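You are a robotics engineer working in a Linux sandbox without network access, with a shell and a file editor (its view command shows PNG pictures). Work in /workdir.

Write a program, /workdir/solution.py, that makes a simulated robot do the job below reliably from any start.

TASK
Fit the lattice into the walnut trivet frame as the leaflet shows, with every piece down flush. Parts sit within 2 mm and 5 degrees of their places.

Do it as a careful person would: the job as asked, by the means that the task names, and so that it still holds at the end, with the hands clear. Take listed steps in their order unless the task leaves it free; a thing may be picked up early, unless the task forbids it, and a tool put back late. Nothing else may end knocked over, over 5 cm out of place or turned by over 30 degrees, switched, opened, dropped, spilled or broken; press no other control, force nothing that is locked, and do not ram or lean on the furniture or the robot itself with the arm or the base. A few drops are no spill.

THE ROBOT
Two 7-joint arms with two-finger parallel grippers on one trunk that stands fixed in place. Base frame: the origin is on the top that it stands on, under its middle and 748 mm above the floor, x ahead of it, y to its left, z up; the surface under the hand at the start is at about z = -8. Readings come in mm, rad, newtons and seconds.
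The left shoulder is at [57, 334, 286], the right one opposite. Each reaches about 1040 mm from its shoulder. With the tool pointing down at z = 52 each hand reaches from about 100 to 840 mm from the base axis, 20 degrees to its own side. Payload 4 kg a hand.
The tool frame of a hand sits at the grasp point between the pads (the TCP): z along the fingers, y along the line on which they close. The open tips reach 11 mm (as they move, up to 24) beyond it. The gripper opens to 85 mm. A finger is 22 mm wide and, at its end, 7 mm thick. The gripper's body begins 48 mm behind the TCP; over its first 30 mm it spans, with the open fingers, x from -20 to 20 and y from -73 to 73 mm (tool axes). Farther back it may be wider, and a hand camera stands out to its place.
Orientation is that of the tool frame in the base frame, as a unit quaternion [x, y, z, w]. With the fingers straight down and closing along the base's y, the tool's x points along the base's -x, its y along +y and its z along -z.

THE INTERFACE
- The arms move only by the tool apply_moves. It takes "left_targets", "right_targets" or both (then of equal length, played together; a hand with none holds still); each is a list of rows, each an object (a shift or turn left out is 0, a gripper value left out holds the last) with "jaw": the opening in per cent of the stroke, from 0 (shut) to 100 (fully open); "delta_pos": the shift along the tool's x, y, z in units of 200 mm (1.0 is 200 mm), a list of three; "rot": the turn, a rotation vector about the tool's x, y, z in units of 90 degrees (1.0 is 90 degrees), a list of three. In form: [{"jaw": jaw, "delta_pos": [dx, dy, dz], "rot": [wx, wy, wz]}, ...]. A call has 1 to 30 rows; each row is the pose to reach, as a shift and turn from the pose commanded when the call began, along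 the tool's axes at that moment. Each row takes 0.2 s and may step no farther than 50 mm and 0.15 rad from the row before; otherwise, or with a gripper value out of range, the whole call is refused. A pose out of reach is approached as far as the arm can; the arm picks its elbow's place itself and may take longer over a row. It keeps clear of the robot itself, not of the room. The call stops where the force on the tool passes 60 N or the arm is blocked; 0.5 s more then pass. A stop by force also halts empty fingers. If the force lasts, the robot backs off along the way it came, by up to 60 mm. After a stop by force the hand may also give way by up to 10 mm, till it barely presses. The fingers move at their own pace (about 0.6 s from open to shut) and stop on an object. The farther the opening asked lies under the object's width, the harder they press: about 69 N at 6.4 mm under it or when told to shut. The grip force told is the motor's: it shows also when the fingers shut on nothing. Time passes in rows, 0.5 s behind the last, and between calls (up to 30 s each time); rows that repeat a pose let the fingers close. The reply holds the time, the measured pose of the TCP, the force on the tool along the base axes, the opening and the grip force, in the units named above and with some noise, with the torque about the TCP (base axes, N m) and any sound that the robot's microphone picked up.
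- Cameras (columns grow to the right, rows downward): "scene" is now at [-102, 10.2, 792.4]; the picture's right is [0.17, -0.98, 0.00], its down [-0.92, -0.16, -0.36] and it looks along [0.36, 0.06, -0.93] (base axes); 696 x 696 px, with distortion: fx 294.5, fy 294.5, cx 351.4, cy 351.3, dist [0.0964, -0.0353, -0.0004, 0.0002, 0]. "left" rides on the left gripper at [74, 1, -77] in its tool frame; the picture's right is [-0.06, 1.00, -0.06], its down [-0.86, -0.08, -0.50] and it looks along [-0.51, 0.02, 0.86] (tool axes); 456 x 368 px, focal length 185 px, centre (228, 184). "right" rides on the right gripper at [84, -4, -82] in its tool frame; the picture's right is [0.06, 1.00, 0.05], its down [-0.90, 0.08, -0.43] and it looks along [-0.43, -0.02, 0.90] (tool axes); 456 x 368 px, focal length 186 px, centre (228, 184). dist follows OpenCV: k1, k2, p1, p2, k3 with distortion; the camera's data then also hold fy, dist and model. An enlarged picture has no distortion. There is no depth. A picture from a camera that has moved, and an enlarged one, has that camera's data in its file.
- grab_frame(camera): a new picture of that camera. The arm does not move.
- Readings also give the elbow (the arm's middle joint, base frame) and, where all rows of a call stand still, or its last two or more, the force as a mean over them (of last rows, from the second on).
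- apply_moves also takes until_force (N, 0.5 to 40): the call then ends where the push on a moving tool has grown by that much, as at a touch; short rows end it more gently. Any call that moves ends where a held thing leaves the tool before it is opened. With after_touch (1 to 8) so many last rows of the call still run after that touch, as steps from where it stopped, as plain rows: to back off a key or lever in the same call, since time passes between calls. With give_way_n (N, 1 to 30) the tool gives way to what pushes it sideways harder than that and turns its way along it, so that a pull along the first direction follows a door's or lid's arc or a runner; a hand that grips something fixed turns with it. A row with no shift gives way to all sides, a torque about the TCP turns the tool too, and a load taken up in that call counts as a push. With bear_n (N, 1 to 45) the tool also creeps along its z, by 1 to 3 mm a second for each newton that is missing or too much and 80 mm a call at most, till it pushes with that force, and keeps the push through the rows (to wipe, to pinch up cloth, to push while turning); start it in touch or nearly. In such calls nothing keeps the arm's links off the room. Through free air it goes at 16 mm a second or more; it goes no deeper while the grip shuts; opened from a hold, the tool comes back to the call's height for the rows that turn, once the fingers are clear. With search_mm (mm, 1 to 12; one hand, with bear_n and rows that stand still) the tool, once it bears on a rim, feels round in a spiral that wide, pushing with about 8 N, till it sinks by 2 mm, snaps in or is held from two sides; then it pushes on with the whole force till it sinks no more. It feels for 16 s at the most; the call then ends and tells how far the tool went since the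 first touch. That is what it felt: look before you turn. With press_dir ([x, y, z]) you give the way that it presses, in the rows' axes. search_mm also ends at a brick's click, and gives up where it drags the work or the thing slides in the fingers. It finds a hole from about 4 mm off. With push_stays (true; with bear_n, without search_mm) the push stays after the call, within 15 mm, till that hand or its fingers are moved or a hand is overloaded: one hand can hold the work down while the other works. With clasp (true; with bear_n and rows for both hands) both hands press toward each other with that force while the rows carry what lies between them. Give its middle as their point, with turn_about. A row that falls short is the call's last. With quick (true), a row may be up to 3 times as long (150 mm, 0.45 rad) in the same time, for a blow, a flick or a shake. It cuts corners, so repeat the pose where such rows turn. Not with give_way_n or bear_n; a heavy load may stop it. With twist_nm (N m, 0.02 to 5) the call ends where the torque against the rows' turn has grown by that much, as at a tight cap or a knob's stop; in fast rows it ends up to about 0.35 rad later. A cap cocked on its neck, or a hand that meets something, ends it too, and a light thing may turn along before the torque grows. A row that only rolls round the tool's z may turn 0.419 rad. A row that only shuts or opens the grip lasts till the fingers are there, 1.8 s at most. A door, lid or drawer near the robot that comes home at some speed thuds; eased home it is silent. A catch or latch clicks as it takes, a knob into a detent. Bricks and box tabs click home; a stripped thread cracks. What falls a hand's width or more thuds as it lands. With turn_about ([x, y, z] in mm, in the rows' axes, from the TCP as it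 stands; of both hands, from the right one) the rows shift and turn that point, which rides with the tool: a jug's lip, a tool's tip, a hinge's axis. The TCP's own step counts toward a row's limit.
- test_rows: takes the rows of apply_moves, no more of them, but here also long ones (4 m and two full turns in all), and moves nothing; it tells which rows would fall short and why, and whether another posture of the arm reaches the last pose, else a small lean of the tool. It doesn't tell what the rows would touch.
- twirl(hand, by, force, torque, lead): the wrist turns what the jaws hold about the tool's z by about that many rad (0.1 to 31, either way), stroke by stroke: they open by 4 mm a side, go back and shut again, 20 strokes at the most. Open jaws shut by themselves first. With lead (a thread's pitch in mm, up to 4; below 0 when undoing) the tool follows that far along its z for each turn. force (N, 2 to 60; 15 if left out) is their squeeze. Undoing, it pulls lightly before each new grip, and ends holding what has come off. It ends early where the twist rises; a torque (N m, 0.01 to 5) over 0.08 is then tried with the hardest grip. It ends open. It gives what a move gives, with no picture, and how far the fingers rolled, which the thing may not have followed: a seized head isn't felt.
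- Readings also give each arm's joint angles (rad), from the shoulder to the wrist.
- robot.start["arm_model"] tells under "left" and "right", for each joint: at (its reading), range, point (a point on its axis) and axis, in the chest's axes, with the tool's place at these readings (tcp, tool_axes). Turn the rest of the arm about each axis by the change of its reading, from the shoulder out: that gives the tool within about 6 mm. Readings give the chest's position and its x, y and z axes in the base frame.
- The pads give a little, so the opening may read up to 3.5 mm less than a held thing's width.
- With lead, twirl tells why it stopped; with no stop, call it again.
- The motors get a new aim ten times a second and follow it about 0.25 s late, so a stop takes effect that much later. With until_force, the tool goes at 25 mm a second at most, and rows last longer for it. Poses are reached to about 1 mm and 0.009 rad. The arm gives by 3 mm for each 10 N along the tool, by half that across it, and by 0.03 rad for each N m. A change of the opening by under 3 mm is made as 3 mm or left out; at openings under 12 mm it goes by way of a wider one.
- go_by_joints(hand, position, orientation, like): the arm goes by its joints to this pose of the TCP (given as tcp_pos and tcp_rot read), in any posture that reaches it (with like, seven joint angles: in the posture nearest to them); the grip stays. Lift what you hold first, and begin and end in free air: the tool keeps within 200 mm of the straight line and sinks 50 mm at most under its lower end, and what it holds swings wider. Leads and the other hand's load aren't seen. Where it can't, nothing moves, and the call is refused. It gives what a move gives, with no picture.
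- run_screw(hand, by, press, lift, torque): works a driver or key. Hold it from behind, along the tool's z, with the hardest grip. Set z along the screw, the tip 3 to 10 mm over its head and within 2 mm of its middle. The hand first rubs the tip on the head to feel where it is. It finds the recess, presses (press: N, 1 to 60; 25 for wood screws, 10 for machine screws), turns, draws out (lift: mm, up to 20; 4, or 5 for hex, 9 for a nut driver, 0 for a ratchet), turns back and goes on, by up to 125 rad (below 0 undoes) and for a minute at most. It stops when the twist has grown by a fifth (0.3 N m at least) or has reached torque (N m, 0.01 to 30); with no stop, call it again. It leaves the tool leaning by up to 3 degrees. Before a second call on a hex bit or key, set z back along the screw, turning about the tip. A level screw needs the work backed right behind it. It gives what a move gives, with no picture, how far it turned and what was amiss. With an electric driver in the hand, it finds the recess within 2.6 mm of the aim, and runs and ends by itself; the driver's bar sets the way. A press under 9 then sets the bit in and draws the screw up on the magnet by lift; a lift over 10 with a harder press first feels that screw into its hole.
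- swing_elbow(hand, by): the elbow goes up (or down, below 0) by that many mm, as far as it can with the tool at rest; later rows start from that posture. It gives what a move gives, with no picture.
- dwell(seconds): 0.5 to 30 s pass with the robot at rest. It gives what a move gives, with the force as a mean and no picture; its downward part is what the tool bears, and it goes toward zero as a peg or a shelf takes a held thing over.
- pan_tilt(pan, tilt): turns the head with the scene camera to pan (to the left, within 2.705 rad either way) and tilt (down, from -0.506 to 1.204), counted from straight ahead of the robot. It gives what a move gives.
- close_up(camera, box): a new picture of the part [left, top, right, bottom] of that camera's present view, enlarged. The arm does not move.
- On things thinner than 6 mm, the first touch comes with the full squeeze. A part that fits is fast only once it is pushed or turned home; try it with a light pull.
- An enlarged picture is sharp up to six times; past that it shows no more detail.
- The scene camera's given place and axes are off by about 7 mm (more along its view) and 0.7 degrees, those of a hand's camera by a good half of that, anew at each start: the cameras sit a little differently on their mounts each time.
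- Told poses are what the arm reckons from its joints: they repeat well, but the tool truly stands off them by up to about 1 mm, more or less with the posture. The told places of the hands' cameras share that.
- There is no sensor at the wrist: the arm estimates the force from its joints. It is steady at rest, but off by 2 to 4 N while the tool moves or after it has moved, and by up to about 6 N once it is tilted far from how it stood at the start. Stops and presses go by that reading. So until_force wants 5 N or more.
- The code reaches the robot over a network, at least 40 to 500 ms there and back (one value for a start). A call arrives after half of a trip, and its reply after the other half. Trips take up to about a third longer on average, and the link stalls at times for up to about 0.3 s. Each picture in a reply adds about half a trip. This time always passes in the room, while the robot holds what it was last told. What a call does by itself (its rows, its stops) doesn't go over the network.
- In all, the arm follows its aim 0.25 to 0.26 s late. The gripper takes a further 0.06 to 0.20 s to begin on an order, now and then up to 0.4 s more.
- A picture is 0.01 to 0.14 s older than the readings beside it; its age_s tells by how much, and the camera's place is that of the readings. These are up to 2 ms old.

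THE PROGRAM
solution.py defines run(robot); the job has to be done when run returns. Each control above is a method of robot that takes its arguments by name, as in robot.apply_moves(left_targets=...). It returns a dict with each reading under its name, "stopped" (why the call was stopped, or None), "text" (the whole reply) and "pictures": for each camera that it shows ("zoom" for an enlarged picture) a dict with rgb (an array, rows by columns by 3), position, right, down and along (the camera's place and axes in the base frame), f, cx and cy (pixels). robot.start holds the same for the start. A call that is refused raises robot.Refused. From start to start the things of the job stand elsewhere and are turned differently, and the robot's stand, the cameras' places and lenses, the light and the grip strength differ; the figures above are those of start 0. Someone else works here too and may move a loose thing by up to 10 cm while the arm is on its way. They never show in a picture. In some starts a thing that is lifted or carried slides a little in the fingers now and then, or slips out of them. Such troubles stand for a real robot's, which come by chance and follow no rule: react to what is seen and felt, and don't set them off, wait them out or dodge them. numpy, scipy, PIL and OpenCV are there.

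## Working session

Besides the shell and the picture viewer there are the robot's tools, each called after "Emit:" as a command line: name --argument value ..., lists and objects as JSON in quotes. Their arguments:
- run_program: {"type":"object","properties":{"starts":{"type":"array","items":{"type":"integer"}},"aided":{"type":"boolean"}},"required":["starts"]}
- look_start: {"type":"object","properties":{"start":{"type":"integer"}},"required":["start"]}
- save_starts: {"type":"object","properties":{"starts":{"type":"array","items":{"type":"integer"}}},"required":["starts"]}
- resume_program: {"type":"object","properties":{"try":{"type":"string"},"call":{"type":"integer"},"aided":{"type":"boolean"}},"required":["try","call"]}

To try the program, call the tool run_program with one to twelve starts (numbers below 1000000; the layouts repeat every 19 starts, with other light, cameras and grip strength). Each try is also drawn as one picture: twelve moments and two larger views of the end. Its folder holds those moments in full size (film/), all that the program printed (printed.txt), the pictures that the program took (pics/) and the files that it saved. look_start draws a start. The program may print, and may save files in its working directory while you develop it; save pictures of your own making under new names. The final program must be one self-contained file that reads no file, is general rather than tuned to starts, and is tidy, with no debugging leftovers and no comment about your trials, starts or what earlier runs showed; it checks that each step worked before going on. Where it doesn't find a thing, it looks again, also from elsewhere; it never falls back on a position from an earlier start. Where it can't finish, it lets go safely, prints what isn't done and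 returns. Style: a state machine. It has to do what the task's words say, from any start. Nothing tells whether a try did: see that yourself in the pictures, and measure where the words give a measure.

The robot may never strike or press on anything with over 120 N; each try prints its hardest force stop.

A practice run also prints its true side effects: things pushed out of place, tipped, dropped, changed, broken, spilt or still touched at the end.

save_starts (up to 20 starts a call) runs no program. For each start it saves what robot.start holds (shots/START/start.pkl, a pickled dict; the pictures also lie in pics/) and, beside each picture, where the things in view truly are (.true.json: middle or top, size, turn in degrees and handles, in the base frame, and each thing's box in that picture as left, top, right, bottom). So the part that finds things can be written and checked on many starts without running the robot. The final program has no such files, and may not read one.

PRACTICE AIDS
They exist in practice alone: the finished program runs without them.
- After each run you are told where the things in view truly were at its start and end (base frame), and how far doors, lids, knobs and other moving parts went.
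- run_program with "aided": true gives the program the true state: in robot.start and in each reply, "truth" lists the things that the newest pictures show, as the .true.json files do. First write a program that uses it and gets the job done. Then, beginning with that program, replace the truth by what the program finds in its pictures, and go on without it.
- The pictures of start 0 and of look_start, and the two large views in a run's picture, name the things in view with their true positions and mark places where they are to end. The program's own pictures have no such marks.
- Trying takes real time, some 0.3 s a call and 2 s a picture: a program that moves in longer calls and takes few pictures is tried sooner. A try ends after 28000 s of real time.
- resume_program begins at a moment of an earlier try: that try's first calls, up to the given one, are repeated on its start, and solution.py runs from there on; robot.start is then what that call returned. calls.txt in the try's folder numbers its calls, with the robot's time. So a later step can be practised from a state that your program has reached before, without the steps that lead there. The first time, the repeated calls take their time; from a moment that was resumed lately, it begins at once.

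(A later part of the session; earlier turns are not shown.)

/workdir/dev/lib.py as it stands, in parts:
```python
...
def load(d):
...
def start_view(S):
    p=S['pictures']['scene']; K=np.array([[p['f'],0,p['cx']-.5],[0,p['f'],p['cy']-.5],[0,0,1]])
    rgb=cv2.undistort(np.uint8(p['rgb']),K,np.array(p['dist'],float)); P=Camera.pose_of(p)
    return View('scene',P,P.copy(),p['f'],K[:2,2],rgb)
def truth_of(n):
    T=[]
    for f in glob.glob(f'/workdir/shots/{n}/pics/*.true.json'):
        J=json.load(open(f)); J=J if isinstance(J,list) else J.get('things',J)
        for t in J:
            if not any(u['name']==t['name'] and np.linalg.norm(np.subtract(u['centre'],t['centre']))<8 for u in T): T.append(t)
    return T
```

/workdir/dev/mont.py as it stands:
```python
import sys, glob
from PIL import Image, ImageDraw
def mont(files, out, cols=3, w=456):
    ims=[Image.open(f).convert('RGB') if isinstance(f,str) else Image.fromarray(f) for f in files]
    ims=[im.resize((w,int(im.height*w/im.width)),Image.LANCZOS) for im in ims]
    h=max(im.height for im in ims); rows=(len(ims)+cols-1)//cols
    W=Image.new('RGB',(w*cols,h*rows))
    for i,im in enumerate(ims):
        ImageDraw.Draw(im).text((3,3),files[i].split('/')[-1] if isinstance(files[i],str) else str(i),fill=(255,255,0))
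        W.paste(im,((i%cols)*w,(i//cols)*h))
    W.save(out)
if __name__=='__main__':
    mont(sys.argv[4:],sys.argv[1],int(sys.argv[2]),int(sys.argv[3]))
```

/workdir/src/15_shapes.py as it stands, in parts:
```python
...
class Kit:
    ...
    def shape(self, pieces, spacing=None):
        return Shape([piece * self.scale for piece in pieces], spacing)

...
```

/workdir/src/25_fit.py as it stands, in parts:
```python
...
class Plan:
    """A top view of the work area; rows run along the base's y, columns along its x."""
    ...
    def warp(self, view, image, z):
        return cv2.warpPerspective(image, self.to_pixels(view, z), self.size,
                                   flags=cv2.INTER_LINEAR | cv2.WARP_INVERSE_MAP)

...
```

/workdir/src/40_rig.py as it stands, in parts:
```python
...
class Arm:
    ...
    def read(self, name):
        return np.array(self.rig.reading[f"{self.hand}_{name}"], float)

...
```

View /tmp/m.jpg

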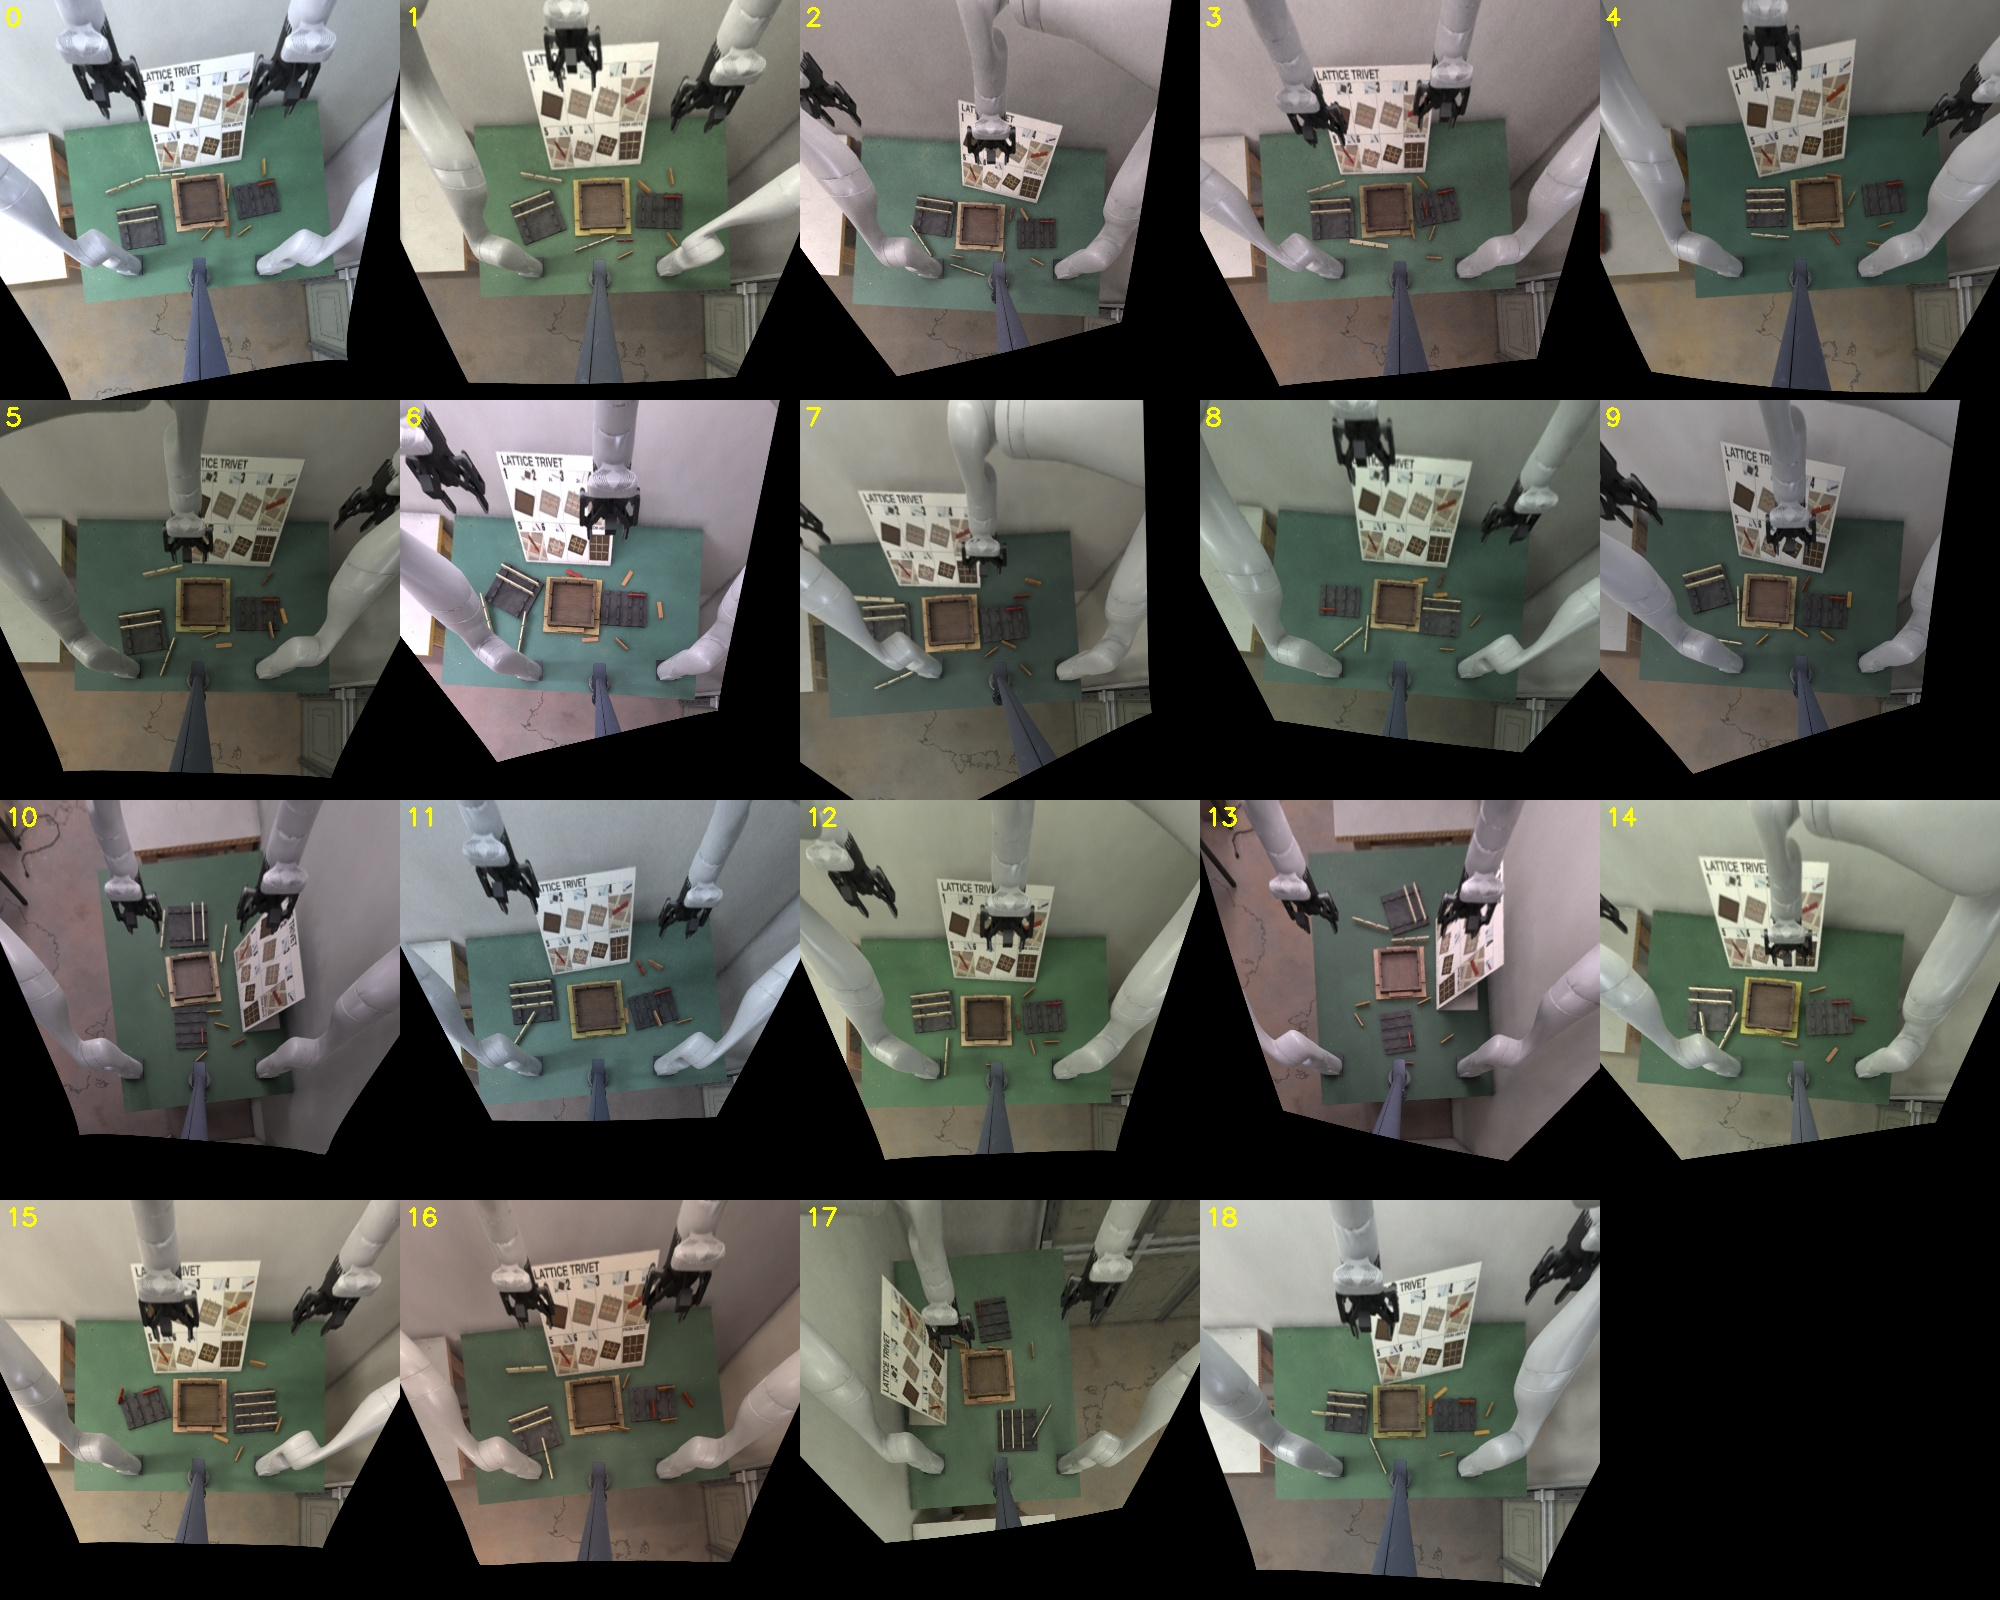

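```bash
cd /workdir && ls -la --time-style=full-iso shots/9 shots/28 runs/021_start9 | head -40; ls runs/021_start9/pics | head -5; ls runs/021_start9/pics | wc -l; du -sh runs; df -h . | tail -1; cat > /tmp/t.py <<'E'
exec(open('/workdir/dev/lib.py').read())
for n in (9,28,47,10,29,48,13,32,51,17,36,55):
    print(n,[(t['name'][:8],t['centre'],t['yaw'],t['size']) for t in truth_of(n) if 'trivet' in t['name']])
E
python3 /tmp/t.py
```

```text
runs/021_start9:
total 1376
drwxr-xr-x  4 agent agent    4096 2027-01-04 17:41:09.976360765 +0000 .
drwxr-xr-x 73 agent agent    4096 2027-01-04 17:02:22.160262582 +0000 ..
-rw-r--r--  1 agent agent   50513 1970-01-01 00:00:00.000000000 +0000 calls.txt
drwxr-xr-x  2 agent agent    4096 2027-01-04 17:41:09.836360759 +0000 film
-rw-r--r--  1 agent agent 1110332 1970-01-01 00:00:00.000000000 +0000 film.png
drwxr-xr-x  2 agent agent  118784 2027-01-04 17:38:50.717104348 +0000 pics
-rw-r--r--  1 agent agent    1745 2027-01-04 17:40:03.256451052 +0000 printed.txt
-rw-r--r--  1 agent agent  101419 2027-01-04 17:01:37.249140229 +0000 solution.py

shots/28:
total 2420
drwxr-xr-x  3 agent agent    4096 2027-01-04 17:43:34.212366849 +0000 .
drwxr-xr-x 46 agent agent    4096 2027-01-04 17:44:21.068368825 +0000 ..
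drwxr-xr-x  2 agent agent    4096 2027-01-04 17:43:34.080366843 +0000 pics
-rw-r--r--  1 agent agent 2464960 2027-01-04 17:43:34.199573631 +0000 start.pkl

shots/9:
total 2420
drwxr-xr-x  3 agent agent    4096 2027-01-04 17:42:18.628363661 +0000 .
drwxr-xr-x 46 agent agent    4096 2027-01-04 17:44:21.068368825 +0000 ..
drwxr-xr-x  2 agent agent    4096 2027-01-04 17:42:18.484363655 +0000 pics
-rw-r--r--  1 agent agent 2464957 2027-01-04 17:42:18.611633236 +0000 start.pkl
000_left.json
000_left.png
000_right.json
000_right.png
000_scene.json
2946
7.0G	runs
/dev/vda        252G  8.5G   73G  11% /
9 [('walnut t', [361.0, 156.0, 21.0], -94.0, [208.0, 208.0, 24.0]), ('trivet l', [639.0, 77.0, 129.0], -103.0, [420.0, 193.0, 265.0])]
28 [('walnut t', [385.0, 137.0, 23.0], -139.0, [223.0, 223.0, 26.0]), ('trivet l', [528.0, -163.0, 123.0], -141.0, [399.0, 183.0, 252.0])]
47 [('walnut t', [385.0, 137.0, 23.0], -139.0, [223.0, 223.0, 26.0]), ('trivet l', [528.0, -163.0, 123.0], -141.0, [399.0, 183.0, 252.0])]
10 [('trivet l', [464.0, -294.0, 123.0], -174.0, [416.0, 191.0, 263.0]), ('walnut t', [515.0, 30.0, 15.0], -174.0, [207.0, 207.0, 24.0])]
29 [('trivet l', [464.0, -294.0, 123.0], -174.0, [416.0, 191.0, 263.0]), ('walnut t', [515.0, 30.0, 15.0], -174.0, [207.0, 207.0, 24.0])]
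48 [('trivet l', [464.0, -294.0, 123.0], -174.0, [416.0, 191.0, 263.0]), ('walnut t', [515.0, 30.0, 15.0], -174.0, [207.0, 207.0, 24.0])]
13 [('trivet l', [572.0, -275.0, 134.0], -179.0, [447.0, 205.0, 283.0]), ('walnut t', [522.0, 7.0, 15.0], -176.0, [201.0, 201.0, 23.0])]
32 [('trivet l', [572.0, -275.0, 134.0], -179.0, [447.0, 205.0, 283.0]), ('walnut t', [522.0, 7.0, 15.0], -176.0, [201.0, 201.0, 23.0])]
51 [('trivet l', [572.0, -275.0, 134.0], -179.0, [447.0, 205.0, 283.0]), ('walnut t', [522.0, 7.0, 15.0], -176.0, [201.0, 201.0, 23.0])]
17 [('walnut t', [494.0, 66.0, 21.0], 4.0, [204.0, 204.0, 24.0]), ('trivet l', [463.0, 366.0, 127.0], 0.0, [410.0, 188.0, 259.0])]
36 [('trivet l', [463.0, 366.0, 127.0], 0.0, [410.0, 188.0, 259.0]), ('walnut t', [494.0, 66.0, 21.0], 4.0, [204.0, 204.0, 24.0])]
55 [('trivet l', [463.0, 366.0, 127.0], 0.0, [410.0, 188.0, 259.0]), ('walnut t', [494.0, 66.0, 21.0], 4.0, [204.0, 204.0, 24.0])]
```

Emit:
look_start --start 9

```text
clock: 0.0
left_tcp_pos: [389.1, 492.2, 326.2]
left_tcp_rot: [0.001, 1.0, 0.0, 0.001]
left_ft_force: [0.0, 0.0, 0.0]
left_wrist_torque: [0.0, 0.0, 0.0]
left_gripper_width: 85.2
left_gripper_force: 0.2
left_joint angles: [0.094, 0.15, 0.658, 1.662, -0.094, 1.361, -2.562]
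left_elbow: [127.0, 330.1, 700.9]
right_tcp_pos: [371.9, 56.1, 272.6]
right_tcp_rot: [0.0, 1.0, 0.0, 0.0]
right_ft_force: [0.0, 0.0, 0.0]
right_wrist_torque: [0.0, 0.0, 0.0]
right_gripper_width: 85.2
right_gripper_force: 0.1
right_joint angles: [0.906, 0.473, 0.028, 1.349, -0.014, 1.319, 2.264]
right_elbow: [181.9, -183.2, 660.2]
chest position: [-0.1, 0.0, 285.9]
chest axes: [[1.0, -0.0005, 0.0], [0.0005, 1.0, 0.0], [0.0, 0.0, 1.0]]
head pan, tilt: [0.328, 1.051]
pictures: runs/023_start9/pics/000_scene.png, runs/023_start9/pics/000_right.png, runs/023_start9/pics/000_left.png
```

```bash
cd /workdir && cat > /tmp/t.py <<'E'
exec(open('/workdir/dev/lib.py').read())
Plan.LOW,Plan.HIGH=np.array([-900.,-1100]),np.array([1700.,1100])
P=Plan(3.5); ims=[]
for n in (13,17,28):
    S=pickle.load(open(f'shots/{n}/start.pkl','rb')); v=start_view(S); col=[]
    for z in (-8,-748):
        im=P.warp(v,v.rgb,z)
        for k in range(-1000,1701,100):
            c=(255,255,0) if k%500==0 else (90,90,160)
            im[::4,np.clip(int((k-P.LOW[0])/3.5),0,im.shape[1]-1)]=c; im[np.clip(int((k-P.LOW[1])/3.5),0,im.shape[0]-1),::4]=c
        col.append(np.ascontiguousarray(im.transpose(1,0,2)[::-1,::-1]))
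    ims.append(np.vstack(col))
cv2.imwrite('/tmp/m.png',np.clip(np.hstack(ims)[...,::-1]*1.3,0,255))
E
python3 /tmp/t.py
```

```text
[ WARN:0@0.386] global loadsave.cpp:1063 imwrite_ Unsupported depth image for selected encoder is fallbacked to CV_8U.
```

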